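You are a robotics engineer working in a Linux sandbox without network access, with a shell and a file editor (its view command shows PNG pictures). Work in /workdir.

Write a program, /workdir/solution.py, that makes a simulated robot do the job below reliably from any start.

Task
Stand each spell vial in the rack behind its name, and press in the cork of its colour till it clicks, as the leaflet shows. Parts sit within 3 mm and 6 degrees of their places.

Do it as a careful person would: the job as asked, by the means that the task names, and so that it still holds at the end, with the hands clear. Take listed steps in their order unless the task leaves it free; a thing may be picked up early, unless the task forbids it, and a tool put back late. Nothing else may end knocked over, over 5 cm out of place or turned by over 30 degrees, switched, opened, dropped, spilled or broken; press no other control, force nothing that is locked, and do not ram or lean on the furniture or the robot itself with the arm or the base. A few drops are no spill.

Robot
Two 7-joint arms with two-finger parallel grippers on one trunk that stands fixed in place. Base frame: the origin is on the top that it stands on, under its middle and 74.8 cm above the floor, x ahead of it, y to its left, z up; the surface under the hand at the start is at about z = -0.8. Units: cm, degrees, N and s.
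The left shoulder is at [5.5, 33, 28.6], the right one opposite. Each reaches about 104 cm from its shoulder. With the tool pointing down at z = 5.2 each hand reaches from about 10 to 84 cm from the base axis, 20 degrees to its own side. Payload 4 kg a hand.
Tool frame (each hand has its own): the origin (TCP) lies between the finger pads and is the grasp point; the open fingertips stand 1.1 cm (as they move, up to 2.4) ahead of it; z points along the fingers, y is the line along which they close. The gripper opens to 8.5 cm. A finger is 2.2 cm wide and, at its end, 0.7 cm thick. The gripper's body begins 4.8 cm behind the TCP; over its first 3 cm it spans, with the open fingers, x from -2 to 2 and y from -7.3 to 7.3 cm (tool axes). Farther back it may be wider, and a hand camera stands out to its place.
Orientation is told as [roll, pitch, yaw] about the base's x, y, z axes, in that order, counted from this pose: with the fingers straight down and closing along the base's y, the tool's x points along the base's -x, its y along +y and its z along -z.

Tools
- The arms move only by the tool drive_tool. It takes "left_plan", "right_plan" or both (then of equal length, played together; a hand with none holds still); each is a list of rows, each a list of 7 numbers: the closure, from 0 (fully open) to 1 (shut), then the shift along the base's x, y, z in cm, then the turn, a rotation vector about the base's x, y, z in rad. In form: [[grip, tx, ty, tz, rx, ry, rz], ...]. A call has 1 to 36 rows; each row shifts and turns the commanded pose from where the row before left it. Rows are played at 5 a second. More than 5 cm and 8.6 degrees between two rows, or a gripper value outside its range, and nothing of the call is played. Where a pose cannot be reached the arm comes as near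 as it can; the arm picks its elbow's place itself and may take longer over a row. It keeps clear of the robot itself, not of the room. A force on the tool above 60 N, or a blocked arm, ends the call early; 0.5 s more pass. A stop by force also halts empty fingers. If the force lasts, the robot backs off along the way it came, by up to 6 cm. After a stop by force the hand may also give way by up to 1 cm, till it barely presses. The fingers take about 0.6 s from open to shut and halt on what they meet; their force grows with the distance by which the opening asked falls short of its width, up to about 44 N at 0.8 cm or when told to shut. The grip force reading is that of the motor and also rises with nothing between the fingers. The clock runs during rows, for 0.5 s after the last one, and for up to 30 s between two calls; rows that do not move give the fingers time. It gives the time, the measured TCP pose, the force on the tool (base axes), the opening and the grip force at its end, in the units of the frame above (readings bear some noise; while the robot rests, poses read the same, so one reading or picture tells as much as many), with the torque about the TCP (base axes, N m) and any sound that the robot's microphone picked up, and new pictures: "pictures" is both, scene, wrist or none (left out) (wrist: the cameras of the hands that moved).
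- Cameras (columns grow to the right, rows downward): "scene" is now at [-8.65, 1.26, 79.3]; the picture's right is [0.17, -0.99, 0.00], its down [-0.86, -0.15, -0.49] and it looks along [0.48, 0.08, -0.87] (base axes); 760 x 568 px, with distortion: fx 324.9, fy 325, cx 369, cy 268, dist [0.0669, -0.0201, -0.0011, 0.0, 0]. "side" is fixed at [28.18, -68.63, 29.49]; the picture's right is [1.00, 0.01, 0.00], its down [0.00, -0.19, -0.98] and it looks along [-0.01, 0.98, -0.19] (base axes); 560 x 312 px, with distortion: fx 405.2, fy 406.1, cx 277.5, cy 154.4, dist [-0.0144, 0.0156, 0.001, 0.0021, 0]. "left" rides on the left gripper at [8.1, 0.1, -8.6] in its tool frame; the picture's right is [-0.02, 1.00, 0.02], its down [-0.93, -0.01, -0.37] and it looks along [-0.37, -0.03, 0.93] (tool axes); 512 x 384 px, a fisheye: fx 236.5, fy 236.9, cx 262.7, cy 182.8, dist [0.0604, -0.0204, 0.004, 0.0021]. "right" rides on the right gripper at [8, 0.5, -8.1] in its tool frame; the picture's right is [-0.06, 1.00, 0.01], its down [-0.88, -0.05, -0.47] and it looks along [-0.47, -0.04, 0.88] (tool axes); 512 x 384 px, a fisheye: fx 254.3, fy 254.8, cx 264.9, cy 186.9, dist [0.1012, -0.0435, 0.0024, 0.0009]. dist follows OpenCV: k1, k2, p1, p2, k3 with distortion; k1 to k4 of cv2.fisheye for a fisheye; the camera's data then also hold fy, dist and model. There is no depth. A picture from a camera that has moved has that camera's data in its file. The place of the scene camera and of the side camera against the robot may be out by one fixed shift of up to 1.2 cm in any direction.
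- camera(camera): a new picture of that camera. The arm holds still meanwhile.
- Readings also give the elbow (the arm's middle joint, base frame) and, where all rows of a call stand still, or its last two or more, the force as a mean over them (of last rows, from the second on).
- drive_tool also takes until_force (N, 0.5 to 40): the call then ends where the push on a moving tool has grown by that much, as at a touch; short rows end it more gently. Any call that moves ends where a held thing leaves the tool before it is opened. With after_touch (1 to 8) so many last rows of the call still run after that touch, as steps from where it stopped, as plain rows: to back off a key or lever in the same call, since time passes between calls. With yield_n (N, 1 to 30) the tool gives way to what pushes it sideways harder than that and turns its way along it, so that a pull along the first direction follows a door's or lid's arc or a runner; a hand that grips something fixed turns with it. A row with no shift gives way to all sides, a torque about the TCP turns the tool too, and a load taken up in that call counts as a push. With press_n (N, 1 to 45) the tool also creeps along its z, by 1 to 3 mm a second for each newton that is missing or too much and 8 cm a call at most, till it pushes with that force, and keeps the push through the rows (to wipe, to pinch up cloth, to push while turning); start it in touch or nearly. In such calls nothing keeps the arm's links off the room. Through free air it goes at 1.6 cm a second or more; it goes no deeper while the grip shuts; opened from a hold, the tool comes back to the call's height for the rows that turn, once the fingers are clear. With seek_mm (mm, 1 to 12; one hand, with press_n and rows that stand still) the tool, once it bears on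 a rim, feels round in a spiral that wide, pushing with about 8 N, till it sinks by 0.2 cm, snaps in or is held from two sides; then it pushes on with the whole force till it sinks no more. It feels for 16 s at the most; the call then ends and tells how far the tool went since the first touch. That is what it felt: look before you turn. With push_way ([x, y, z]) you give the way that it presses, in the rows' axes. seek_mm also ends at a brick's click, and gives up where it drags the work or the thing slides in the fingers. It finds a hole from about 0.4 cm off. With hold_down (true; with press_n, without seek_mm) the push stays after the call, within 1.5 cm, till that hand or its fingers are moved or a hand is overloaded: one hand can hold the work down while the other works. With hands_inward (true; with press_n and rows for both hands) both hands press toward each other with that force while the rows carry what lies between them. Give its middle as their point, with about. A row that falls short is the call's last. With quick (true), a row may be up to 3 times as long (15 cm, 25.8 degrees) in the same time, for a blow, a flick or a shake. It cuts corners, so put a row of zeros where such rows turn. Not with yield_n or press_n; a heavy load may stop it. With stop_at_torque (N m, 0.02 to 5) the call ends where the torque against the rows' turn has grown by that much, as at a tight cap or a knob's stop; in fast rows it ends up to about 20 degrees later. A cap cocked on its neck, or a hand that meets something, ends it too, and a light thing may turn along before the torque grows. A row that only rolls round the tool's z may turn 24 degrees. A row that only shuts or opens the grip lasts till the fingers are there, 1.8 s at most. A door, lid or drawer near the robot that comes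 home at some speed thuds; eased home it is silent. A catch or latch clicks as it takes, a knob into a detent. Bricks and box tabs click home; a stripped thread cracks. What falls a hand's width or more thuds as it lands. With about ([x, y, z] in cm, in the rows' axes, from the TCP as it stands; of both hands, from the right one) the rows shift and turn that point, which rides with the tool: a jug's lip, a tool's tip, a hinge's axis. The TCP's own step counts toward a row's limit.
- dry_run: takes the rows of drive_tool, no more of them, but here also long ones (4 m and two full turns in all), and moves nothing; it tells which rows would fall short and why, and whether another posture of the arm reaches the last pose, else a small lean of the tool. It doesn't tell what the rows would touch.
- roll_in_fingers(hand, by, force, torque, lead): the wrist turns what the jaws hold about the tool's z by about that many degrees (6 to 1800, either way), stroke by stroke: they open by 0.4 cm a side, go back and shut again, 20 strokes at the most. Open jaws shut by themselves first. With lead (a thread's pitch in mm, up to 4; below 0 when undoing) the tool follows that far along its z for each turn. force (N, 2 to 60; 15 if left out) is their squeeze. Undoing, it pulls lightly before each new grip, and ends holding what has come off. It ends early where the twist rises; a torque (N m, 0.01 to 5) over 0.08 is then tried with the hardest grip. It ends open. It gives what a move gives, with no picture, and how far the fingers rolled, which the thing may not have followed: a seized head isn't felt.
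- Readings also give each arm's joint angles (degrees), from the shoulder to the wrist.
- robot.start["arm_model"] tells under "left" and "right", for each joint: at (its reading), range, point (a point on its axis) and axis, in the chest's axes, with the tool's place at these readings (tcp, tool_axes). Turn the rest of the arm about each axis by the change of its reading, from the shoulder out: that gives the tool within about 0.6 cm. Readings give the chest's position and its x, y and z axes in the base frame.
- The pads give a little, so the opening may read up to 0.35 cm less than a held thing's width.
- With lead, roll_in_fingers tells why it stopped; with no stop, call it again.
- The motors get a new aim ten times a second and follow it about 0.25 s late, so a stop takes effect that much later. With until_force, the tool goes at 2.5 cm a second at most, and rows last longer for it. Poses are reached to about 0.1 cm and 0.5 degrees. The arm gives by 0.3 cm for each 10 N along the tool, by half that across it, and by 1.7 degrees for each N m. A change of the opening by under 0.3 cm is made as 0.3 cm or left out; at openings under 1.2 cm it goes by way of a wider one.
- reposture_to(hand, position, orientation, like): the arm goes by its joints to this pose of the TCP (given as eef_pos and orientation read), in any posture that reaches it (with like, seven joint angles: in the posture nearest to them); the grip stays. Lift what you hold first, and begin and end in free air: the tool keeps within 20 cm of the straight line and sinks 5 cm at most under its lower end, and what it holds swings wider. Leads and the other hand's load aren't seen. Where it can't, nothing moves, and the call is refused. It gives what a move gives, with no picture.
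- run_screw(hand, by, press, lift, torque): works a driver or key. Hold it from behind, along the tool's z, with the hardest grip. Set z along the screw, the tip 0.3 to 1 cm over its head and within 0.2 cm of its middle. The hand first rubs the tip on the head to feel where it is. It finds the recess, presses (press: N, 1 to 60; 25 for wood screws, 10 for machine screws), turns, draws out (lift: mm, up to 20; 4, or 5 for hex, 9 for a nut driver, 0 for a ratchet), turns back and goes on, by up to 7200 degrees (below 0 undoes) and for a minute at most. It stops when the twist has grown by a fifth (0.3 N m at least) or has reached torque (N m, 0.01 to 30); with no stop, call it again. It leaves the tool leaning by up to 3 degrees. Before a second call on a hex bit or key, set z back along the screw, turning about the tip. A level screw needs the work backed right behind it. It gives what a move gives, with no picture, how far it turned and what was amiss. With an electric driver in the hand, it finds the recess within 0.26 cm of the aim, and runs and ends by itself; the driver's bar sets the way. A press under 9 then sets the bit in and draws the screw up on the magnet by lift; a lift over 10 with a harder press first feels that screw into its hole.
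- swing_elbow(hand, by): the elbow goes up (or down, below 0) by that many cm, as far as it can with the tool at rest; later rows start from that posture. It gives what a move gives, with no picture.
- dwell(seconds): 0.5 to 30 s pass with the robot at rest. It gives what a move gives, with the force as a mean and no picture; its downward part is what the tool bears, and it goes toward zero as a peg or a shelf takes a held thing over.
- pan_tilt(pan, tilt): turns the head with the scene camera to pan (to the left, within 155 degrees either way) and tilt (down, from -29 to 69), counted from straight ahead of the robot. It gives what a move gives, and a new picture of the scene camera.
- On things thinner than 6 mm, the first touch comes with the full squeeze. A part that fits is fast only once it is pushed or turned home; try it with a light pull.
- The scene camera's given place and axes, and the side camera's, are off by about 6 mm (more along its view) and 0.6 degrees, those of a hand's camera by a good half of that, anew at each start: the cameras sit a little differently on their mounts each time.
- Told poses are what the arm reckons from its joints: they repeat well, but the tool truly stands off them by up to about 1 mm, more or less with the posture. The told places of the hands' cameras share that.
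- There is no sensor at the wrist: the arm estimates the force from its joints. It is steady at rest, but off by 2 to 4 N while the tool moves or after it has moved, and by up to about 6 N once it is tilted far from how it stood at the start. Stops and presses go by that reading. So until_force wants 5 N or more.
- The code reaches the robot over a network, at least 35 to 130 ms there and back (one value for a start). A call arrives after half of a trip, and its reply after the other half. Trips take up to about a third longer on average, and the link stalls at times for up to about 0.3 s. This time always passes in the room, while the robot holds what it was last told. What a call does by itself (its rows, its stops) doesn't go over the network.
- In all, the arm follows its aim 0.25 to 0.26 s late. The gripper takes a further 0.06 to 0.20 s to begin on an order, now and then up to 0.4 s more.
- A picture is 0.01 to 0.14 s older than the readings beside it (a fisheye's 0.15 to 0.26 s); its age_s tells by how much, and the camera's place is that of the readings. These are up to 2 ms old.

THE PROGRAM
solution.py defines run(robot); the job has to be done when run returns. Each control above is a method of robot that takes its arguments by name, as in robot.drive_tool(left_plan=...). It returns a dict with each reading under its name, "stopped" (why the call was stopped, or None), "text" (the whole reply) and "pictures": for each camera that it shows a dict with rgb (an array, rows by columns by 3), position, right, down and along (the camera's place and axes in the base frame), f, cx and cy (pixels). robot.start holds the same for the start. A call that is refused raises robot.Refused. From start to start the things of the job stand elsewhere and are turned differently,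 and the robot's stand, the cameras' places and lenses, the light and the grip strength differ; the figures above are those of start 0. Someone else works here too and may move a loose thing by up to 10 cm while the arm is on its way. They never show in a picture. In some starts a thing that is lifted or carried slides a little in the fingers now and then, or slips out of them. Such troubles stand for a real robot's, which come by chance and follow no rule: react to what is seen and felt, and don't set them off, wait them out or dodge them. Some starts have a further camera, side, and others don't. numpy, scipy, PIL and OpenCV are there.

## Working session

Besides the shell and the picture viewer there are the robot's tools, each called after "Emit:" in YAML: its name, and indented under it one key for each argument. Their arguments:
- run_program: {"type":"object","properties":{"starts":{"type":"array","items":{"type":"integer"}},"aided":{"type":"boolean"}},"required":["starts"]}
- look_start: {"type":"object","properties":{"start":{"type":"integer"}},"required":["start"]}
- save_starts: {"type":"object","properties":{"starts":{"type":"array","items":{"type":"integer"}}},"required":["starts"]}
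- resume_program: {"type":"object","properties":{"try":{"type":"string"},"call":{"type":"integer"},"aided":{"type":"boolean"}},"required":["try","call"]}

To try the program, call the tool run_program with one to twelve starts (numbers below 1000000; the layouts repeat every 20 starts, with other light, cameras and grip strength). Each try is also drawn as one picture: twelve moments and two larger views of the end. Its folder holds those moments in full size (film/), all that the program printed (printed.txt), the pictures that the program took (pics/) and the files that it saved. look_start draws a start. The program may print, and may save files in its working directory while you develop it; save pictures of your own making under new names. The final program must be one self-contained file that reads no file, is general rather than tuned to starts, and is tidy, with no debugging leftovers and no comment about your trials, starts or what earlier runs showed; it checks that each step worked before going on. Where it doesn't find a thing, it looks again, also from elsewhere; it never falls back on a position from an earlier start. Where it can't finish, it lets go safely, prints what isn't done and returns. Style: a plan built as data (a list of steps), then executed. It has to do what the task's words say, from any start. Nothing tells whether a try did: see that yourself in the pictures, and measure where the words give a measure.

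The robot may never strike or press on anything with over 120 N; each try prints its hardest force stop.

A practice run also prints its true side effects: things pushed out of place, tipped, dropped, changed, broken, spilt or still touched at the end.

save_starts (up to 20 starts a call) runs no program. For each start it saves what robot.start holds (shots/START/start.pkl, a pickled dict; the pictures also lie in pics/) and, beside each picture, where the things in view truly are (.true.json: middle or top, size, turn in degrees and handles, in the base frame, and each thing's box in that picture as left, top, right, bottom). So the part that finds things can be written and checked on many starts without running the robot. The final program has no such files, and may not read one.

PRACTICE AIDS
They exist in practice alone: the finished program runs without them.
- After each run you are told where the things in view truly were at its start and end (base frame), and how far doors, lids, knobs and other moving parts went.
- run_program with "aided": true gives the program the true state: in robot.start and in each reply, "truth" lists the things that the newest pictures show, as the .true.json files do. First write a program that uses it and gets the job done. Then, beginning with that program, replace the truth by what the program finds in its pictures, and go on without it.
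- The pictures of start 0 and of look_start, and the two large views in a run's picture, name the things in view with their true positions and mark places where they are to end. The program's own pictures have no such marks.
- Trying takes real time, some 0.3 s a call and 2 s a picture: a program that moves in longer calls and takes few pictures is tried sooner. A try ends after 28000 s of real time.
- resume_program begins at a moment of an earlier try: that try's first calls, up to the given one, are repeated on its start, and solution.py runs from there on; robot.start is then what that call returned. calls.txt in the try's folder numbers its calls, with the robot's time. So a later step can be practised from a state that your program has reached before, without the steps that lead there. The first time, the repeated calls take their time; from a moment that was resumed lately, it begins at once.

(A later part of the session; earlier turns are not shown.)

```bash
cd /workdir && cat src/30_parts.py
```

```text
# ---------------------------------------------------------------- vials and corks in pictures

# Each stuff's colours with the rack as grey: flanks show all but the last, tops all but the first.
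SHADES = {
    "black": [(20, 17, 14), (36, 32, 28), (76, 71, 67), (112, 107, 104)],
    "white": [(120, 110, 94), (160, 150, 133), (236, 230, 216), (252, 252, 252)],
    "green": [(12, 36, 12), (34, 80, 35), (84, 172, 94), (122, 217, 131)],
    "red": [(80, 20, 18), (125, 30, 29), (205, 54, 57), (242, 102, 110)],
    "purple": [(46, 24, 45), (74, 37, 80), (150, 80, 190), (196, 120, 240)],
    "yellow": [(90, 63, 11), (165, 128, 28), (226, 194, 48), (244, 238, 125), (250, 252, 215)],
    "salt": [(38, 35, 34), (50, 46, 43), (88, 81, 74), (108, 102, 95)],
    "ash": [(84, 74, 62), (165, 161, 148), (190, 188, 177), (235, 235, 226)],
    "sage": [(56, 60, 36), (66, 70, 45), (112, 118, 85), (150, 161, 114)],
    "rose": [(82, 52, 45), (108, 62, 58), (150, 72, 77), (215, 100, 112)],
    "lavender": [(68, 57, 64), (84, 71, 86), (112, 96, 126), (165, 145, 192)],
    "marigold": [(96, 64, 40), (140, 94, 48), (184, 128, 52), (255, 210, 104)],
    "ring": [(45, 42, 38), (85, 76, 66), (135, 118, 98), (180, 165, 145)],
    "paper": [(120, 100, 74), (190, 168, 130), (252, 248, 225), (255, 255, 255)],
    "plug": [(90, 58, 34), (180, 125, 75), (245, 205, 150), (255, 235, 190)],
}
FAIR_SCORE = {"vial": 0.62, "cork": 0.76}   # what a part in plain sight scores before scaling
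CAMOUFLAGE = 0.6        # how much fainter an edge may be where the ground has the surface's colour


@functools.cache
def likeness_table(surface, name):
    """How much each colour (in steps of 4) looks like a surface of a named part, from 0 to 1."""
    stuff = {"band": COLOUR_OF[name], "cap": COLOUR_OF[name], "powder": name}.get(surface.split()[0], surface)
    ramps = [np.array(SHADES[stuff][1:] if surface.endswith("top") else SHADES[stuff][:-1])]
    if neighbour := {"ring": name, "cap brim": "paper"}.get(surface):     # thin ones get tinted
        ramps += [0.7 * ramps[0] + 0.3 * np.array(shade) for shade in SHADES[neighbour][:3]]
    levels = np.arange(2, 256, 4, dtype=np.float32)
    tones, least = tone(np.stack(np.meshgrid(levels, levels, levels, indexing="ij"), -1)), np.inf
    for ramp in ramps:
        for shade in tone(np.linspace(ramp[:-1], ramp[1:], 5).reshape(-1, 3)):
            off, leeway = tones - np.float32(shade), 0.045 + 0.2 * shade.std()
            least = np.minimum(least, off.var(-1) / leeway ** 2 + off.mean(-1) ** 2 / 0.25 ** 2)
    return np.float32(np.exp(-least / 2))


def likeness(colours, surface, name):
    steps = np.minimum(colours, 255).astype(np.uint8) // 4
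    return likeness_table(surface, name)[tuple(np.moveaxis(steps, -1, 0))]


@functools.cache
def outline(kind):
    """A part's edges as seen from any side, grouped by the surface that they bound.

    Each row holds height, radius, the place round the axis (0 faces the eye, 1 is the flank,
    2 the back), the way into the surface (up, outward), the surface's depth, and how much the
    edge counts: always, when seen from above, and when seen from the side.
    """
    def arc(height, radius, places, way, depth, counts):
        return [(height, radius, place, *way, depth, *counts) for place in places]

    def flanks(heights, radius, counts):
        return [row for h in heights for row in arc(h, radius, (-1, 1), (0, -1), 0.5, counts)]

    front, back, side = np.linspace(-0.7, 0.7, 5), np.linspace(1.1, 2.9, 9), (-0.6, 0, 2.5)
    if kind == "vial":
        edges = {"ring": arc(5.57, 1.24, back, (-1, -1), 0.1, (0, 3, 0)),
                 "powder top": arc(5.55, 0.93, np.linspace(0, 3.5, 8), (0, -1), 0.5, (-0.5, 2, 0)),
                 "powder": flanks((0.8, 1.5, 2.1), 0.92, (-0.8, 0, 2)),
                 "band": arc(5.55, 1.24, front, (-1, 0), 0.35, side)
                 + arc(4.8, 1.24, front[::2], (1, 0), 0.35, side) + flanks([5.2], 1.24, side),
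                 "paper": arc(2.9, 1.24, front, (1, 0), 0.4, side) + flanks((3.2, 4.4), 1.24, side)}
    else:
        near, plug_side = back - 2, (-0.5, -1.5, 1.5)
        edges = {"cap top": arc(2.15, 1.25, back, (-1, -1), 0.5, (-0.3, 4, 0))
                 + arc(2.2, 1.22, front, (1, -1), 0.5, (0, 1.2, 0)),
                 "cap": arc(2.33, 1.1, front, (-1, 0), 0.5, (-9, 0, 10))
                 + arc(1.1, 1.27, near, (1, -1), 0.5, (1, 5, 0)) + flanks([1.7], 1.3, side),
                 "cap brim": arc(2.15, 1.25, near, (-1, -1), 0.3, (-0.3, -4, 0))
                 + arc(1.1, 1.27, (1.1, 1.35, 2.65, 2.9), (1, -1), 0.2, (-1.5, -4, 0)),
                 "plug": arc(0, 0.8, back[::2], (1, -1), 0.5, (0, -5, 0))
                 + arc(0, 0.8, front[::2], (1, 0), 0.5, (-4, 0, 5)) + flanks((0.3, 0.7), 0.87, plug_side)
                 + arc(1.1, 0.9, front[::2], (-1, -1), 0.4, (0, -3, 0))}
    return {surface: np.array(rows) for surface, rows in edges.items()}


def probes(eye, feet, axes, edges, step):
    """For each pose and edge: points just inside, deeper in and just outside, and the edge's weight."""
    height, radius, place, up, outward, depth, always, above, aside = edges.T[..., None]
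    axes = axes[:, None]
    centres = feet[:, None] + height * axes
    sight = unit(eye - centres)
    steep = (sight * axes).sum(-1, keepdims=True)
    flat, toward = np.sqrt(1.000001 - steep ** 2), unit(sight - steep * axes)
    off_axis = flat * np.linalg.norm(eye - centres, axis=-1, keepdims=True)
    angle = place * np.pi / 2
    angle = angle - np.arcsin(np.minimum(radius / off_axis, 0.8)) * np.sin(angle)
    radial = np.cos(angle) * toward + np.sin(angle) * np.cross(axes, toward)
    points, inward = centres + radius * radial, unit(up * axes + outward * radial)
    stretch = step / np.sqrt(np.maximum(1 - (inward * sight).sum(-1, keepdims=True) ** 2, 0.06))
    depths = np.array([np.minimum(stretch, depth), np.minimum(2 * stretch, 1.3 * depth), -stretch])
    return points + depths * inward, np.clip(always + above * steep + aside * flat, 0, 1)[..., 0]


def pooled(verdicts):
    """The mean of several pictures' (scores, say); a score that is barely backed counts less."""
    return sum(score * say for score, say in verdicts) / np.hypot(sum(say for _, say in verdicts), 4.0)


def rate(views, kind, names, cores, axes, step=0.25):
    """How well pictures bear out poses of a part, for each name and pose: about 1 for a true one."""
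    verdicts = []
    for view in views:
        total, seen, whole = 0, 1e-6, 0
        probe_step = max(step, 1.3 / view.scale(cores).max())
        for surface, edges in outline(kind).items():
            points, weights = probes(view.place, cores - CORE[kind] * axes, axes, edges, probe_step)
            colours, shown = view.colours(points), weights * view.shows(points[0])
            inside, deeper, outside = np.stack([likeness(colours, surface, name) for name in names], 1)
            plain_step = PLAIN_STEP * (1 - CAMOUFLAGE * outside)
            votes = contrast(colours[0], colours[2], plain_step) * np.maximum(inside, deeper)
            total = total + np.sqrt(shown.sum(-1) * (shown * votes).sum(-1))
            seen, whole = seen + shown.sum(-1), whole + weights.sum(-1)
        verdicts.append(((total / seen) ** 2, view.scale(cores) * np.clip(2 * seen / whole - 1, 0, 1)))
    return pooled(verdicts) / FAIR_SCORE[kind]


def ratings(views, part):
    return dict(zip(NAMES, rate(views, part.kind, NAMES, part.core[None], part.axis[None])[:, 0]))


def beliefs(views, part):
    """A part's ratings, with 0 for the names that another one clearly beats."""
    scores = ratings(views, part)
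    return {name: score * (score > 0.8 * max(scores.values())) for name, score in scores.items()}


def all_pairs(cores, axes):
    return np.repeat(cores, len(axes), 0), np.tile(axes, (len(cores), 1))


def refine(views, part, name, reach, ways=LEVEL):
    """Shift a part along some ways to where it fits best; one that lies is also turned."""
    for step in (0.3, 0.1, 0.03):
        shifts = np.array(list(itertools.product(spread(reach, step), repeat=len(ways)))) @ ways
        turns = np.outer(spread(50 * step * part.lies, 25 * step), UP)
        axes = Rotation.from_rotvec(turns, degrees=True).apply(part.axis)
        cores, axes = all_pairs(part.core + shifts, axes)
        scores = rate(views, part.kind, [name], cores, axes, step)[0]
        weights = np.maximum(scores - 0.93 * scores.max(), 0) + 1e-9
        weights *= np.linalg.norm(cores - cores[scores.argmax()], axis=1) < 3.5 * step
        part, reach = Part(part.kind, weights @ cores / weights.sum(), unit(weights @ axes)), 1.4 * step
    return part


def sightings(views, kind, names, spots, lean):
    """Parts that may rest on some of the spots, with a given lean, as the pictures show them."""
    cores = spots + RESTS[kind][lean] * UP
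    promise = []
    for view in views:
        colours = view.colours(cores)
        like = np.max([likeness(colours, s, n) for s in outline(kind) for n in names], axis=0)
        promise.append((read(view.oddness, view.project(cores)) * (0.3 + like),
                        view.scale(cores) * view.shows(cores)))
    (cos, sin, _), (yaws, most) = heading(lean), (range(0, 360, 15), 700) if 0 < lean < 180 else ([0], 3000)
    cores, axes = all_pairs(cores[np.argsort(-pooled(promise))[:most]],
                            [cos * UP + sin * heading(yaw) for yaw in yaws])
    scores, found = rate(views, kind, names, cores, axes, 0.3), []
    while scores.max(initial=0) > 0.3 and len(found) < 2 * len(names) + 2:
        name, best = np.unravel_index(scores.argmax(), scores.shape)
        found.append(refine(views, Part(kind, cores[best], axes[best]), names[name], 0.3))
        scores[:, apart(cores, cores[best]) < 2] = 0
    return found
```

```bash
cd /workdir && cat src/40_motion.py
```

```text
# ---------------------------------------------------------------- the arms

FULL_GAP, PICK_GAP, RELEASE_GAP = 8.55, 4.6, 3.8
TOUCH_FORCE = 7
EYE = np.array([8.0, 0.0, -8.4])    # about where a hand's camera is, in the tool frame

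# Bends of shoulder, elbow and wrist.
READY_BENDS = (15.0, 85.0, 80.0)    # tool down, higher than the leaflet
TUCKED_BENDS = (0.0, 85.0, 108.0)   # drawn in toward the shoulder
PARKED_BENDS = (0.0, 12.0, 110.0)   # above all that the other arm sweeps
PARKED_INWARD = 40.0

# Shares of the way and of the turn: the hand turns all along, midway, first or last.
TURN_TIMINGS = [[(0, 0), *corners, (1, 1)] for corners in ([], [(0.5, 0), (0.5, 1)], [(0, 1)], [(1, 0)])]
BULGES = (0, 4, -4, 9, -9)
WIDE_BERTH, NARROW_BERTH = 2.2, 0.7


def tip_length(gap):
    """How far the fingertips stand ahead of the TCP at an opening."""
    return np.sqrt(5.7 ** 2 - (gap / 2 - 0.6) ** 2) - 3.3


def hand_boxes(gap):
    """The hand's outline as rounded boxes (middle, half size, rounding) in the tool frame."""
    tip, pad = tip_length(gap), gap / 2
    finger = [(-1.1, 1.1, pad, pad + 0.9, tip - 1.2, tip, 0),
              (-1.1, 1.1, pad, pad + 1.5, tip - 3.8, tip - 1.2, 0),
              (-1.8, 1.8, pad, pad + 3.3, tip - 5.4, tip - 3.5, 0),
              (-2.0, 2.0, 0, min(pad + 4.3, 7.3), -5.0, tip - 5.4, 0),
              (-2.0, 2.0, 0, max(pad + 3.1, 6.8), -9.0, -5.0, 0)]
    boxes = np.array(finger + [(a, b, -d, -c, e, f, r) for a, b, c, d, e, f, r in finger] + [
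        (0, 0, 0, 0, -22, -11, 3.9), (0, 0, 0, 0, -32, -25, 5.2),
        (-5.8, -3, -1.9, 1.9, -11.7, -7.3, 0), (3.5, 10.5, -2.2, 2.2, -12.2, -7.2, 0),
        (3.5, 8.2, -4.7, 4.7, -16, -13.3, 0)])
    low, high = boxes[:, 0:6:2], boxes[:, 1:6:2]
    return (low + high) / 2, (high - low) / 2, boxes[:, 6]


@dataclass
class Room:
    """What a hand must keep off: spheres (x, y, z, radius) and the table's top."""
    spheres: np.ndarray
    table: float

    def clearance(self, pose, gap, load=None):
        """The least distance from the hand, and from a part that it holds, up to 4 cm."""
        middle, half, rounding = hand_boxes(gap)
        axes = pose.axes
        lowest = pose.pos[2] + middle @ axes[2] - half @ np.abs(axes[2]) - rounding - self.table
        least = min(4.0, 4 * lowest[[0, 1, 5, 6]].min(), np.delete(lowest, [0, 1, 5, 6]).min())
        local, radius = (self.spheres[:, :3] - pose.pos) @ axes, self.spheres[:, 3]
        near = (np.hypot(local[:, 0], local[:, 1]) - radius < 15) & (local[:, 2] - radius < 12)
        if near.any():
            local, radius = local[near, None], radius[near, None]
            outside = np.maximum(np.abs(local - middle) - half, 0)
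            least = min(least, (np.linalg.norm(outside, axis=2) - rounding - radius).min())
            if load is not None:
                held = load.spheres()
                reach = np.linalg.norm(local - held[:, :3], axis=2) - held[:, 3] - radius
                least = min(least, reach.min())
        return least

    def hides(self, target, eye):
        """Whether something stands in the line of sight."""
        sight, offsets = target - eye, self.spheres[:, :3] - eye
        share = np.clip(offsets @ sight / (sight @ sight), 0, 0.9)
        misses = np.linalg.norm(offsets - share[:, None] * sight, axis=1)
        return bool((misses < self.spheres[:, 3] + 0.3 + 0.7 * share).any())


def blend(a, b, share, turn_share=None):
    turn_share = share if turn_share is None else turn_share
    return Pose(a.pos + share * (b.pos - a.pos), a.yaw + turn_share * (b.yaw - a.yaw),
                a.tilt + turn_share * (b.tilt - a.tilt), a.roll + turn_share * (b.roll - a.roll))


def closure(gap):
    return float(np.clip(1 - gap / FULL_GAP, 0, 1))


def row_between(a, b, gap):
    return [closure(gap), *map(float, b.pos - a.pos),
            *map(float, (b.turn * a.turn.inv()).as_rotvec())]


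def rows_along(path, gap, stride, swing=8.0):
    """Rows of drive_tool that lead through the poses of a path."""
    rows = []
    for a, b in zip(path, path[1:]):
        b = replace(b, yaw=a.yaw + wrap(b.yaw - a.yaw))
        turn = np.degrees((b.turn * a.turn.inv()).magnitude())
        count = int(max(np.linalg.norm(b.pos - a.pos) / stride, turn / swing)) + 1
        steps = [blend(a, b, k / count) for k in range(count + 1)]
        rows += [row_between(p, q, gap) for p, q in zip(steps, steps[1:])]
    return rows


class Link:
    """The robot, its newest readings and the count of clicks that it has heard."""

    def __init__(self, robot):
        self.robot, self.readings, self.clicks = robot, dict(robot.start), 0

    def call(self, control, **arguments):
        try:
            reply = getattr(self.robot, control)(**arguments)
        except self.robot.Refused as refusal:
            raise Trouble(f"{control} was refused: {refusal}") from None
        self.readings.update(reply)
        self.clicks += any(line.startswith("heard") and ("snap" in line or "click" in line)
                           for line in reply["text"].splitlines())
        return reply


class Arm:
    """One arm: what it reaches with its elbow up, and how it gets there."""

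    def __init__(self, link, hand):
        self.link, self.hand, self.camera = link, hand, Camera()
        self.side = 1 if hand == "left" else -1
        self.model = link.readings["arm_model"][hand]
        self.chest = np.array(link.readings["chest position"])
        points = np.vstack([self.model["point"], self.model["tcp"]]) + self.chest
        self.shoulder = np.append(points[0, :2], points[1, 2])
        self.upper, self.fore, self.wrist = np.linalg.norm(np.diff(points[1::2], axis=0), axis=1)
        self.gap = FULL_GAP         # the opening asked for
        self.load = None            # the part in the fingers, in the tool frame
        self.parked = False

    def reading(self, name):
        return self.link.readings[f"{self.hand}_{name}"]

    @property
    def pose(self):
        roll, tilt, yaw = self.reading("orientation")
        return Pose(np.array(self.reading("eef_pos"), float), yaw, tilt, roll)

    @property
    def grips(self):
        return 2.1 < self.reading("finger_gap") < 3.5

    # -- reach

    def wrist_offset(self, pose):
        return pose.backed(self.wrist).pos - self.shoulder

    def twist(self, pose):
        """The last joint's turn from its stop, 0 to 360 degrees."""
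        return (pose.yaw - bearing(self.wrist_offset(pose))) % 360

    def reach_limits(self, height):
        """How near and how far out the wrist may be at a height above the shoulder."""
        def leg(length, rise):
            return np.sqrt(max(length ** 2 - rise ** 2, 0))

        return max(20, leg(28.2, height), leg(self.fore, self.upper - height) - 3), leg(72, height)

    def strain(self, *poses):
        """How awkward the worst of some poses is for the arm: 0 if easy, infinite if out of reach."""
        worst = 0.0
        for pose in poses:
            offset = self.wrist_offset(pose)
            span, out = np.linalg.norm(offset), np.hypot(offset[0], offset[1])
            near, far = self.reach_limits(offset[2])
            if not near < out < far:
                return np.inf
            rise = np.arctan2(offset[2], out) + np.arccos(
                (self.upper ** 2 + span ** 2 - self.fore ** 2) / (2 * self.upper * span))
            elbow = self.upper * (np.cos(rise) * heading(bearing(offset)) + np.sin(rise) * UP)
            bend, slack = angle_between(offset - elbow, pose.axes[:, 2]), abs(wrap(self.twist(pose)))
            if bend > 110 or slack < 12:
                return np.inf
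            worst = max(worst, max(33 - span, span - 68, 0) / 4 + max(22 - bend, bend - 100, 0) / 12
                        + max(35 - slack, 0) / 20)
        return worst

    def in_reach(self, pose):
        """The pose, moved in or out if it lies too far from the shoulder or too near it."""
        offset = self.wrist_offset(pose)
        (near, far), out = self.reach_limits(offset[2]), np.hypot(offset[0], offset[1])
        return pose.shifted((np.clip(out, near + 0.8, far - 0.8) - out) * heading(bearing(offset)))

    def crossing(self, a, b, timing, bulge, step):
        """Poses from one to another in steps of about a length, on a way that bulges to one side."""
        sideways = bulge * heading(bearing(b.pos - a.pos) + 90)
        lengths = apart(a.pos, b.pos) + abs(bulge), max(abs(b.yaw - a.yaw), abs(b.tilt - a.tilt)) / 2.2
        yield self.in_reach(a)
        for c, d in zip(np.array(timing), timing[1:]):
            for share, turn_share in np.linspace(c, d, int(max((d - c) * lengths) / step) + 2)[1:]:
                detour = min(1, 5 * share, 5 - 5 * share) * sideways
                yield self.in_reach(blend(a, b, share, turn_share).shifted(detour))

    def route(self, start, goal, room, gap, load=None, margins=(WIDE_BERTH, NARROW_BERTH)):
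        """The lowest clear path, up, across and down, to a goal; None if there is none.

        A narrow way is taken in shorter steps, and so more slowly.
        """
        swept = wrap(bearing(self.wrist_offset(goal)) - bearing(self.wrist_offset(start)))
        goal = replace(goal, yaw=start.yaw + swept + self.twist(goal) - self.twist(start))
        clearance = functools.partial(room.clearance, gap=2 * RADIUS[load.kind] if load else gap, load=load)
        ends, levels = [clearance(start), clearance(goal)], []
        for lift in (0, 1.5, 3, 5, 7, 10, 14, 19, 25):
            pair = [p.raised(max(start.pos[2], goal.pos[2]) + lift - p.pos[2]) for p in (start, goal)]
            if min(map(clearance, pair)) < min(0.3, *ends) - 0.2:
                break
            levels.append(pair)
        for margin, bulge, (a, b), timing in itertools.product(margins, BULGES, levels, TURN_TIMINGS):
            path = []
            for pose in self.crossing(a, b, timing, bulge, 1.55 * margin):
                near_ends = [end - 0.5 + apart(pose.pos, p.pos) / 3 for end, p in zip(ends, (start, goal))]
                if self.strain(pose) == np.inf or clearance(pose) < min(margin, *near_ends):
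                    break
                path.append(pose)
            else:
                return path + [goal]
        return None

    def can_follow(self, path):
        """Ask the robot whether the arm gets along a path."""
        path = [self.pose] + path
        keep = np.unique(np.linspace(0, len(path) - 1, 36).round().astype(int))
        rows = [row_between(path[i], path[j], self.gap) for i, j in zip(keep, keep[1:])]
        rows = rows[:np.searchsorted(np.cumsum([np.linalg.norm(row[4:]) for row in rows]), 12.0)]
        return "fall short" not in self.link.call("dry_run", **{f"{self.hand}_plan": rows})["text"]

    # -- moves

    def still(self, count):
        return [[closure(self.gap)] + [0.0] * 6 for _ in range(count)]

    def play(self, rows, pictures="none", **options):
        """Play rows till they end or are stopped."""
        while True:
            plan, rows = {f"{self.hand}_plan": rows[:36]}, rows[36:]
            reply = self.link.call("drive_tool", **plan, pictures="none" if rows else pictures, **options)
            if reply["stopped"] or not rows:
                return reply

    def drive(self, path, stride=3.6, rest=0, **options):
        return self.play(rows_along([self.pose] + path, self.gap, stride) + self.still(rest), **options)

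    def follow(self, path, **options):
        """Move through poses, and make sure that the hand arrived."""
        reply = self.drive(path, **options)
        if reply["stopped"]:
            raise Trouble(f"the {self.hand} arm was {reply['stopped']}")
        miss = self.pose.turn * path[-1].turn.inv()
        if np.linalg.norm(self.pose.pos - path[-1].pos) > 0.8 or np.degrees(miss.magnitude()) > 3:
            raise Trouble(f"the {self.hand} arm fell short of its goal")
        return reply

    def look_from(self, path, **options):
        """Follow a path and take a picture, once the hand is at rest at its end."""
        reply = self.follow(path, rest=3, pictures="wrist", **options)
        view, pose = View(reply["pictures"][self.hand], self.camera), self.pose
        corners = np.array(list(itertools.product((-1, 1), repeat=3)))
        middles, halves, _ = hand_boxes(self.reading("finger_gap"))
        for middle, half in zip(middles, halves):
            if middle[2] > -5:
                view.hide(pose.pos + (middle + corners * half) @ pose.axes.T)
        return view

    def way_to(self, goal, room):
        path = self.route(self.pose, goal, room, self.gap, self.load)
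        if path is None:
            raise Trouble(f"the {self.hand} arm has no clear way to its goal")
        return path

    def touch(self, path):
        """Go slowly along a path till something is touched; tells whether it was."""
        return bool(self.drive(path, stride=0.3, until_force=TOUCH_FORCE)["stopped"])

    def set_gap(self, gap):
        self.gap = gap
        self.play(self.still(2))

    def fold(self, azimuth, bends):
        """Go by the joints to an elbow-up posture in the upright plane of an azimuth."""
        joints = [float(-self.side * azimuth), bends[0], 0.0, bends[1], 0.0, bends[2], 130.0]
        place = np.array(self.model["tcp"])
        axes = Rotation.from_matrix(np.transpose(self.model["tool_axes"]) * [-1, 1, -1])
        for k in reversed(range(7)):
            point, axis = np.array(self.model["point"][k]), unit(np.array(self.model["axis"][k]))
            turn = Rotation.from_rotvec(axis * (joints[k] - self.model["at"][k]), degrees=True)
            place, axes = point + turn.apply(place - point), turn * axes
        reply = self.link.call("reposture_to", hand=self.hand, position=(place + self.chest).tolist(),
                               orientation=axes.as_euler("xyz", degrees=True).tolist(), like=joints)
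        if reply["stopped"]:
            raise Trouble(f"the {self.hand} arm was {reply['stopped']}")
        self.parked = bends == PARKED_BENDS

    def park(self):
        """Rise clear of the work and fold up."""
        if self.parked:
            return
        if self.pose.pos[2] < 28:
            offset = self.wrist_offset(self.pose)
            inward = min(58 - np.hypot(offset[0], offset[1]), 0) * heading(bearing(offset))
            self.drive([self.in_reach(self.pose.raised(30 - self.pose.pos[2]).shifted(inward))])
        for bends in (TUCKED_BENDS, PARKED_BENDS):
            self.fold(-self.side * PARKED_INWARD, bends)

    def get_ready(self, place):
        """Unfold toward a place if parked; else raise the elbow if it has sunk to one side."""
        if self.parked:
            self.fold(-self.side * PARKED_INWARD, TUCKED_BENDS)
            self.fold(bearing(place - self.shoulder), READY_BENDS)
        elif abs(self.reading("joint angles")[2]) > 30:
            with suppress(Trouble):
                self.link.call("swing_elbow", hand=self.hand, by=30)


def body_spheres(arms):
    """The columns of both arms and the head's mast, with the margin that the robot keeps."""
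    columns = [(*arm.shoulder[:2], z, 5.8 if z < 20 else 7.5) for arm in arms for z in range(0, 60, 3)]
    foot = [(0, 0, 0, 6.5), (0, 0, 3, 6.3)] + [(x, y, 9, 1.9) for x in (0, 2, 4, 6) for y in (-1.3, 1.3)]
    mast = [(-0.25 * (z - 10), 0, z, 3.5) for z in range(10, 60, 3)]
    return np.array(columns + foot + mast, float)
```

```bash
cd /workdir && cat src/50_bench.py
```

```text
# ---------------------------------------------------------------- what is known of the work

FAINT, LIKELY, SURE = 0.42, 0.55, 0.75     # ratings of a part
ELBOW_ROOM = 9.0                # free room taken for granted beside the kit and the robot
FINGER_ROOM = 3.5               # and beside a part that has been moved
KIT_REACH, SHOVE = 36.0, 12.0   # how far a part is expected from the rack, and from where it was


class Bench:
    """The rack, the leaflet and the parts, as the pictures last showed them."""

    def __init__(self, rack, leaflet, body):
        self.rack, self.leaflet, self.body = rack, leaflet, body
        self.hole_u = {}            # name: where along the rack its hole is
        self.loose = {}             # item: where it rests on the table
        self.last_seen = {}         # item: where to begin looking for it
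        self.first_score = {}       # item: how clearly it showed when it was first found
        self.evidence = {}          # item: the best views of it as it rests
        self.letdowns = defaultdict(list)       # item: places where it turned out not to be
        self.seated, self.clicked = set(), set()
        self.tried_grasps = []
        self.sides = np.array([-1.0, 1.0]) * (LEAFLET_HALF + ELBOW_ROOM)
        self.make_room(np.vstack([body[:, :3], rack.at([-RACK_HALF[0], RACK_HALF[0]], 0)]), ELBOW_ROOM)

    @property
    def table(self):
        return self.rack.origin[2] - RACK_HEIGHT

    def seat(self, item):
        """Where a part belongs."""
        foot = -SINK["vial"] + (HEIGHT["vial"] - SINK["cork"] if item.kind == "cork" else 0)
        return Part(item.kind, self.rack.at(self.hole_u[item.name], HOLE_V, foot + CORE[item.kind]))

    def knows(self, item):
        return item in self.loose or item in self.seated

    def note(self, item, part, views):
        self.loose[item], self.last_seen[item] = part, part.core
        self.evidence[item] = sorted(views, key=lambda view: -ratings([view], part)[item.name])[:3]

    def forget(self, item, place):
        self.loose.pop(item, None)
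        self.seated.discard(item)
        self.clicked.discard(item)
        self.last_seen[item] = place

    def let_down(self, item):
        """A loose part turned out not to be where it was thought to be."""
        self.letdowns[item].append(self.loose[item].core)
        self.forget(item, self.loose[item].core)

    def things(self, *but):
        """Spheres for all that stands on the table, but for some items."""
        parts = {**self.loose, **{item: self.seat(item) for item in self.seated}}
        return np.vstack([self.body, rack_spheres(self.rack), leaflet_spheres(self.leaflet)]
                         + [part.spheres() for item, part in parts.items() if item not in but])

    def footings(self, *but):
        """The things' spheres that are near the table's top."""
        things = self.things(*but)
        return things[things[:, 2] < self.table + 12]

    def room(self, *but):
        """The things, and as huge spheres the walls that may stand beside and behind them."""
        walls = self.leaflet.at([*(self.sides + [-1e4, 1e4]), 0], [0, 0, LEAFLET_DEPTH + 1e4])
        return Room(np.vstack([self.things(*but), spheres_at(walls, 1e4)]), self.table)

    def free_spots(self, middle, reach, cell, margin, *but):
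        """Points of the table near a place that lie a margin away from all things, and how far."""
        spots = Frame(np.append(middle[:2], self.table), 0).at(
            *np.meshgrid(spread(reach, cell), spread(reach, cell))).reshape(-1, 3)
        things = self.footings(*but)
        distances, nearest = KDTree(things[:, :2]).query(spots[:, :2])
        free, (u, v) = distances - things[nearest, 3], self.leaflet.local(spots)
        keep = (free > margin) & (v < LEAFLET_DEPTH * (np.abs(u) > LEAFLET_HALF))
        return spots[keep], free[keep]

    def learn(self, views):
        """From the hands' first pictures: the cameras' errors, the rack, its order and the parts."""
        overviews = list({id(view.camera): view for view in reversed(views)}.values())
        _, rack = spot_rack(overviews[0], self.rack, 12, range(-30, 31, 2))
        rack, counts = fit_rack(views, rack, (0.9, 0.7, 0.5, 0.3, 0.2, 0.15),
                                [view.camera for view in overviews])
        if np.percentile(counts, 25) < 90:
            raise Trouble("the pictures of the rack do not agree")
        self.rack, likenesses = rack, 0
        for view in overviews:
            between_holes = rack.at(*np.meshgrid(HOLE_U[1:] - 2.5, HOLE_V + spread(1.5, 0.5)))
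            grey = np.median(read(view.raw, view.project(between_holes)), axis=(0, 1))
            view.camera.gains = grey.mean() / grey
        for view in views:
            patches = view.colours(rack.at(HOLE_U[:, None] + spread(1.5, 0.5), np.mean(PATCH_V)))
            likenesses = likenesses + np.array([likeness(patches, "band", n).mean(1) for n in NAMES])
        self.hole_u = dict(zip(NAMES, HOLE_U[linear_sum_assignment(-likenesses)[1]]))
        near = Frame(np.append(self.leaflet.origin[:2], self.table), self.leaflet.yaw)
        _, self.leaflet = spot_leaflet(views, near, 3.2, range(-5, 6), 0.4)
        self.search(VIALS + CORKS, views, rack.at(0, -10), 42, LIKELY)

    def make_room(self, places, margin):
        """Take the room as free only beside what is known to stand in it."""
        across, _ = self.leaflet.local(places)
        self.sides = np.array([min(self.sides[0], across.min() - margin),
                               max(self.sides[1], across.max() + margin)])

    def search(self, items, views, middle, reach, least, on_rack=False):
        """Look for items round a place, on the table or on the rack's top, and note what is found.

        What has been seen before may since have tipped. Each find is blanked out of the
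        pictures before the next is judged, lest it pass for another part behind it.
        """
        items, things, parts = list(items), self.things(*items), []
        if on_rack:
            spots = self.rack.at(*np.meshgrid(*(spread(half, 0.45) for half in RACK_HALF))).reshape(-1, 3)
            spots, things = spots[apart(spots, middle) < reach], things[things[:, 2] > self.rack.origin[2]]
        else:
            spots, _ = self.free_spots(middle, reach, 0.45, 0.8, *items)
        views = [view.without(things) for view in views]
        for kind, lean in ((kind, lean) for kind in RESTS for lean in RESTS[kind]):
            names = [i.name for i in items if i.kind == kind and (lean == 0 or i in self.last_seen)]
            parts += sightings(views, kind, names, spots, lean) if names else []
        while items and parts:
            score, item, part = self.best_match(items, parts, views)
            items.remove(item)
            if score > min(least, 0.85 * self.first_score.get(item, 1)):
                as_laid_out = item not in self.last_seen and score > SURE
                self.make_room(part.core, ELBOW_ROOM if as_laid_out else FINGER_ROOM)
                self.note(item, part, views)
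                self.first_score.setdefault(item, score)
                parts = [other for other in parts if apart(other.core, part.core) > 2.4]
                views = [view.without(part.spheres()) for view in views]

    def best_match(self, items, parts, views):
        """The surest (score, item, part) in the best pairing of items and sighted parts."""
        scores = np.array([[rated[item.name] * self.trust(item, part) * (item.kind == part.kind)
                            for item in items] for part in parts for rated in [beliefs(views, part)]])
        row, column = max(zip(*linear_sum_assignment(-scores ** 2)), key=lambda pair: scores[pair])
        return scores[row, column], items[column], parts[row]

    def trust(self, item, part):
        """A sighting counts less if the part would have tipped or strayed, or was not there before."""
        tipped = part.lean != (self.loose[item].lean if item in self.loose else 0)
        strayed = apart(part.core, self.rack.origin) - KIT_REACH
        if item in self.last_seen:
            strayed = min(strayed, apart(part.core, self.last_seen[item]) - SHOVE)
        letdowns = sum(apart(place, part.core) < 1.5 for place in self.letdowns[item])
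        return 0.9 ** (tipped + max(strayed, 0) / 2 + letdowns)

    def trace(self, item, views, middle, reach, least):
        """Seek a lost part on the table; then in its seat, if it was lost there; then on the rack."""
        self.search([other for other in VIALS + CORKS if not self.knows(other)], views, middle, reach, least)
        if self.knows(item) or item not in self.last_seen:
            return
        seat = self.seat(item)
        witnesses = [view for view in views[:3] if view.shows(seat.core)]
        if apart(self.last_seen[item], seat.core) < 4 and witnesses and all(
                self.shows_seated(item, view, least) for view in witnesses):
            self.seated.add(item)
        else:
            self.search([item], views, self.rack.origin, 20, SURE, on_rack=True)

    def refresh(self, item, view):
        """See from above a part whether it has tipped, and whether any near it have been moved."""
        place = self.loose[item].core
        self.search([item], self.evidence[item] + [view], place, 2, SURE, self.loose[item].ground > self.table + 2)
        unseen = [other for other, part in self.loose.items()
                  if apart(part.core, place) < 20 and beliefs([view], part)[other.name] < FAINT]
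        self.search([other for other in unseen if other != item], [view], place, 9, SURE)

    def confirm(self, item, views, reach):
        """Measure a loose part anew; the last picture with a clear sight of it has to show it."""
        part, room = self.loose[item], self.room(item)
        views = [view for view in views if not room.hides(part.core, view.place)]
        if views:
            part = refine(views, part, item.name, reach)
            if beliefs(views[-1:], part)[item.name] < FAINT:
                self.let_down(item)
                raise Trouble(f"{title(item)} is not where it was")
        self.loose[item] = part
        return part

    def shows_seated(self, item, view, least):
        part = refine([view], self.seat(item), item.name, 0.3)
        return beliefs([view], part)[item.name] > least

    def track_rack(self, view):
        """Measure the rack anew; where its edges are not as expected, see if it was moved."""
        rack, (count,) = fit_rack([view], self.rack, (0.4, 0.25, 0.15))
        if count < 60:
            _, moved = spot_rack(view, self.rack, 12, range(-44, 45, 2))
            moved, (other_count,) = fit_rack([view], moved, (0.5, 0.3, 0.15))
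            if other_count > count + 25:
                rack, count = moved, other_count
        if count >= 45:
            self.rack = rack


# ---------------------------------------------------------------- how to take and put a part

GRIP_DEPTH, HOVER, LIFT = 1.4, 7.0, 3.2


def grasp_pose(part, yaw, tilt):
    """The fingers hold a part at its core, with their tips clear of what it rests on."""
    pose = Pose(part.core, yaw, tilt).backed(GRIP_DEPTH)
    return above(pose, part.ground)


def above(pose, ground):
    """The pose, raised if need be till gripping fingertips clear the ground."""
    lowest = pose.pos[2] + tip_length(2.5) * pose.axes[2, 2] - 1.1 * abs(pose.axes[2, 0])
    return pose.raised(max(ground + 0.3 - lowest, 0))


def crosswise(pose, part):
    """Whether the fingers meet a part's ends: such a grip only serves to bring it into the open."""
    return abs(part.axis @ pose.axes[:, 1]) > 0.2


def resting_tilts(load):
    """For each lean at which the part in the hand can be put down, the hand's tilt."""
    tilts = np.arange(-57.0, 58.0)
    leans = np.degrees(np.arccos(np.clip([heading(t)[:2] @ [-load.axis[2], load.axis[0]] for t in tilts], -1, 1)))
    best = {lean: np.argmin(np.abs(leans - lean) + np.abs(tilts) / 20) for lean in RESTS[load.kind]}
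    return {lean: tilts[k] for lean, k in best.items() if abs(leans[k] - lean) < 3}


def pose_cost(bench, arm, pose, room, gap, keenness):
    """How poor a pose is for taking or leaving a part; the camera best faces the rack's names."""
    strain = arm.strain(pose, pose.backed(HOVER), pose.raised(HOVER))
    if strain == np.inf:
        return strain
    free = min(room.clearance(p, gap) for p in (pose, pose.backed(3), pose.backed(HOVER), pose.raised(4)))
    askew = abs(wrap(pose.yaw - bench.rack.yaw - 90))
    return strain + 3 * max(1.2 - free, 0) + keenness * askew if free > 0.3 else np.inf


def grasps(bench, arm, item):
    """Options (cost, pose) for taking a loose part: the best few of each tilt."""
    part, room, options = bench.loose[item], bench.room(item), []
    failed = [pose for pose in bench.tried_grasps if apart(pose.pos, part.core) < 2]

    def cost(pose):
        repeats = sum(abs(wrap(pose.yaw - old.yaw)) < 30 for old in failed)
        blind = sum(room.hides(part.core, p.pos + p.axes @ EYE) for p in (pose, pose.backed(HOVER)))
        return (pose_cost(bench, arm, pose, room, PICK_GAP, 0.01) + abs(pose.tilt) / 15
                + 1.5 * repeats + 0.6 * blind ** 2 + 3 * crosswise(pose, part))

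    for tilt in (0, 15, -15, 25, -25, 35, -35, 42, -42) + ((48, -48, 55, -55) if part.lean else ()):
        spacing = 8 if not part.lies else 15 if item in CORKS and abs(tilt) < 20 else 180
        poses = [grasp_pose(part, bearing(part.axis) + turn, tilt) for turn in range(0, 360, spacing)]
        options += by_cost((cost(pose), pose) for pose in poses)[:4]
    return options


def seatings(bench, arm, item, load):
    """Options (cost, pose) in which the hand has its load in its seat."""
    tilt, room = resting_tilts(load).get(0, 90), bench.room(item, Item(item.name, "vial"))
    poses = [Pose(np.zeros(3), yaw, tilt).bringing(load, bench.seat(item).core)
             for yaw in range(0, 360, 12) if abs(tilt) < 28]
    return by_cost((pose_cost(bench, arm, pose, room, RELEASE_GAP, 0.02), pose) for pose in poses)[:4]


def stopovers(bench, arms, lean, arm, item, load):
    """Options (cost, pose) for putting a load down with some lean, where it is handy to take again."""
    room, front, tilt = bench.room(item), bench.rack.at(0, -10), resting_tilts(load).get(lean)
    if tilt is None:
        return []
    spots, free = bench.free_spots(front, 27, 3.0, 2.5, item)
    on_table = Delaunay(bench.footings(item)[:, :2]).find_simplex(spots[:, :2]) >= 0
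    costs = np.where(on_table, np.maximum(7 - free, 0) / 2 + apart(spots, front) / 15, np.inf)

    def way_down(spot, yaw):
        pose = Pose(spot, yaw, tilt).bringing(load, spot + RESTS[load.kind][lean] * UP)
        part, pose = pose.to_base(load), above(pose, bench.table)
        cost = pose_cost(bench, arm, pose, room, PICK_GAP, 0)
        if cost == np.inf or room.clearance(pose, PICK_GAP, load) < 0.3:
            return np.inf, pose
        retakes = ([grasp_pose(part, bearing(part.axis), 42)] if lean else
                   [grasp_pose(part, bench.rack.yaw + turn, 0) for turn in (0, 90, 180)])
        return cost + min(pose_cost(bench, a, grasp, room, PICK_GAP, 0) for a in arms for grasp in retakes), pose

    return by_cost((spot_cost + cost, pose) for spot_cost, spot in by_cost(zip(costs, spots))[:30:3]
                   for cost, pose in by_cost(way_down(spot, yaw) for yaw in range(0, 360, 30))[:2])[:6]


def transfers(bench, arms, item):
    """Ways (arm, path) to bring a standing part to its seat, else to a stopover, the best first.

    A path begins above the part, with the grasp as its second pose.
    """
    part, room = bench.loose[item], bench.room(item)
    takes = by_cost((cost + 0.8 * arm.parked, arm, pose) for arm in arms for cost, pose in grasps(bench, arm, item))

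    def options(endings):
        known = {}
        for cost, arm, grasp in takes:
            load = grasp.to_tool(part)
            hold = arm, *load.axis.round(2)
            if hold not in known:
                known[hold] = endings(arm, item, load)
            if known[hold]:
                yield cost + known[hold][0][0], arm, grasp, known[hold]

    goals = [functools.partial(stopovers, bench, arms, lean) for lean in RESTS[item.kind]]
    for pending in map(options, goals if part.lean else [functools.partial(seatings, bench)] + goals):
        while batch := by_cost(itertools.islice(pending, 12)):
            for _, arm, grasp, ends in batch:
                routes = (arm.route(grasp.raised(LIFT), end.raised(SINK[item.kind] + LIFT), room, 0,
                                    grasp.to_tool(part), margins=[2 * NARROW_BERTH]) for _, end in ends)
                if carry := next(filter(None, routes), None):
                    yield arm, [grasp.backed(HOVER), grasp] + carry
```

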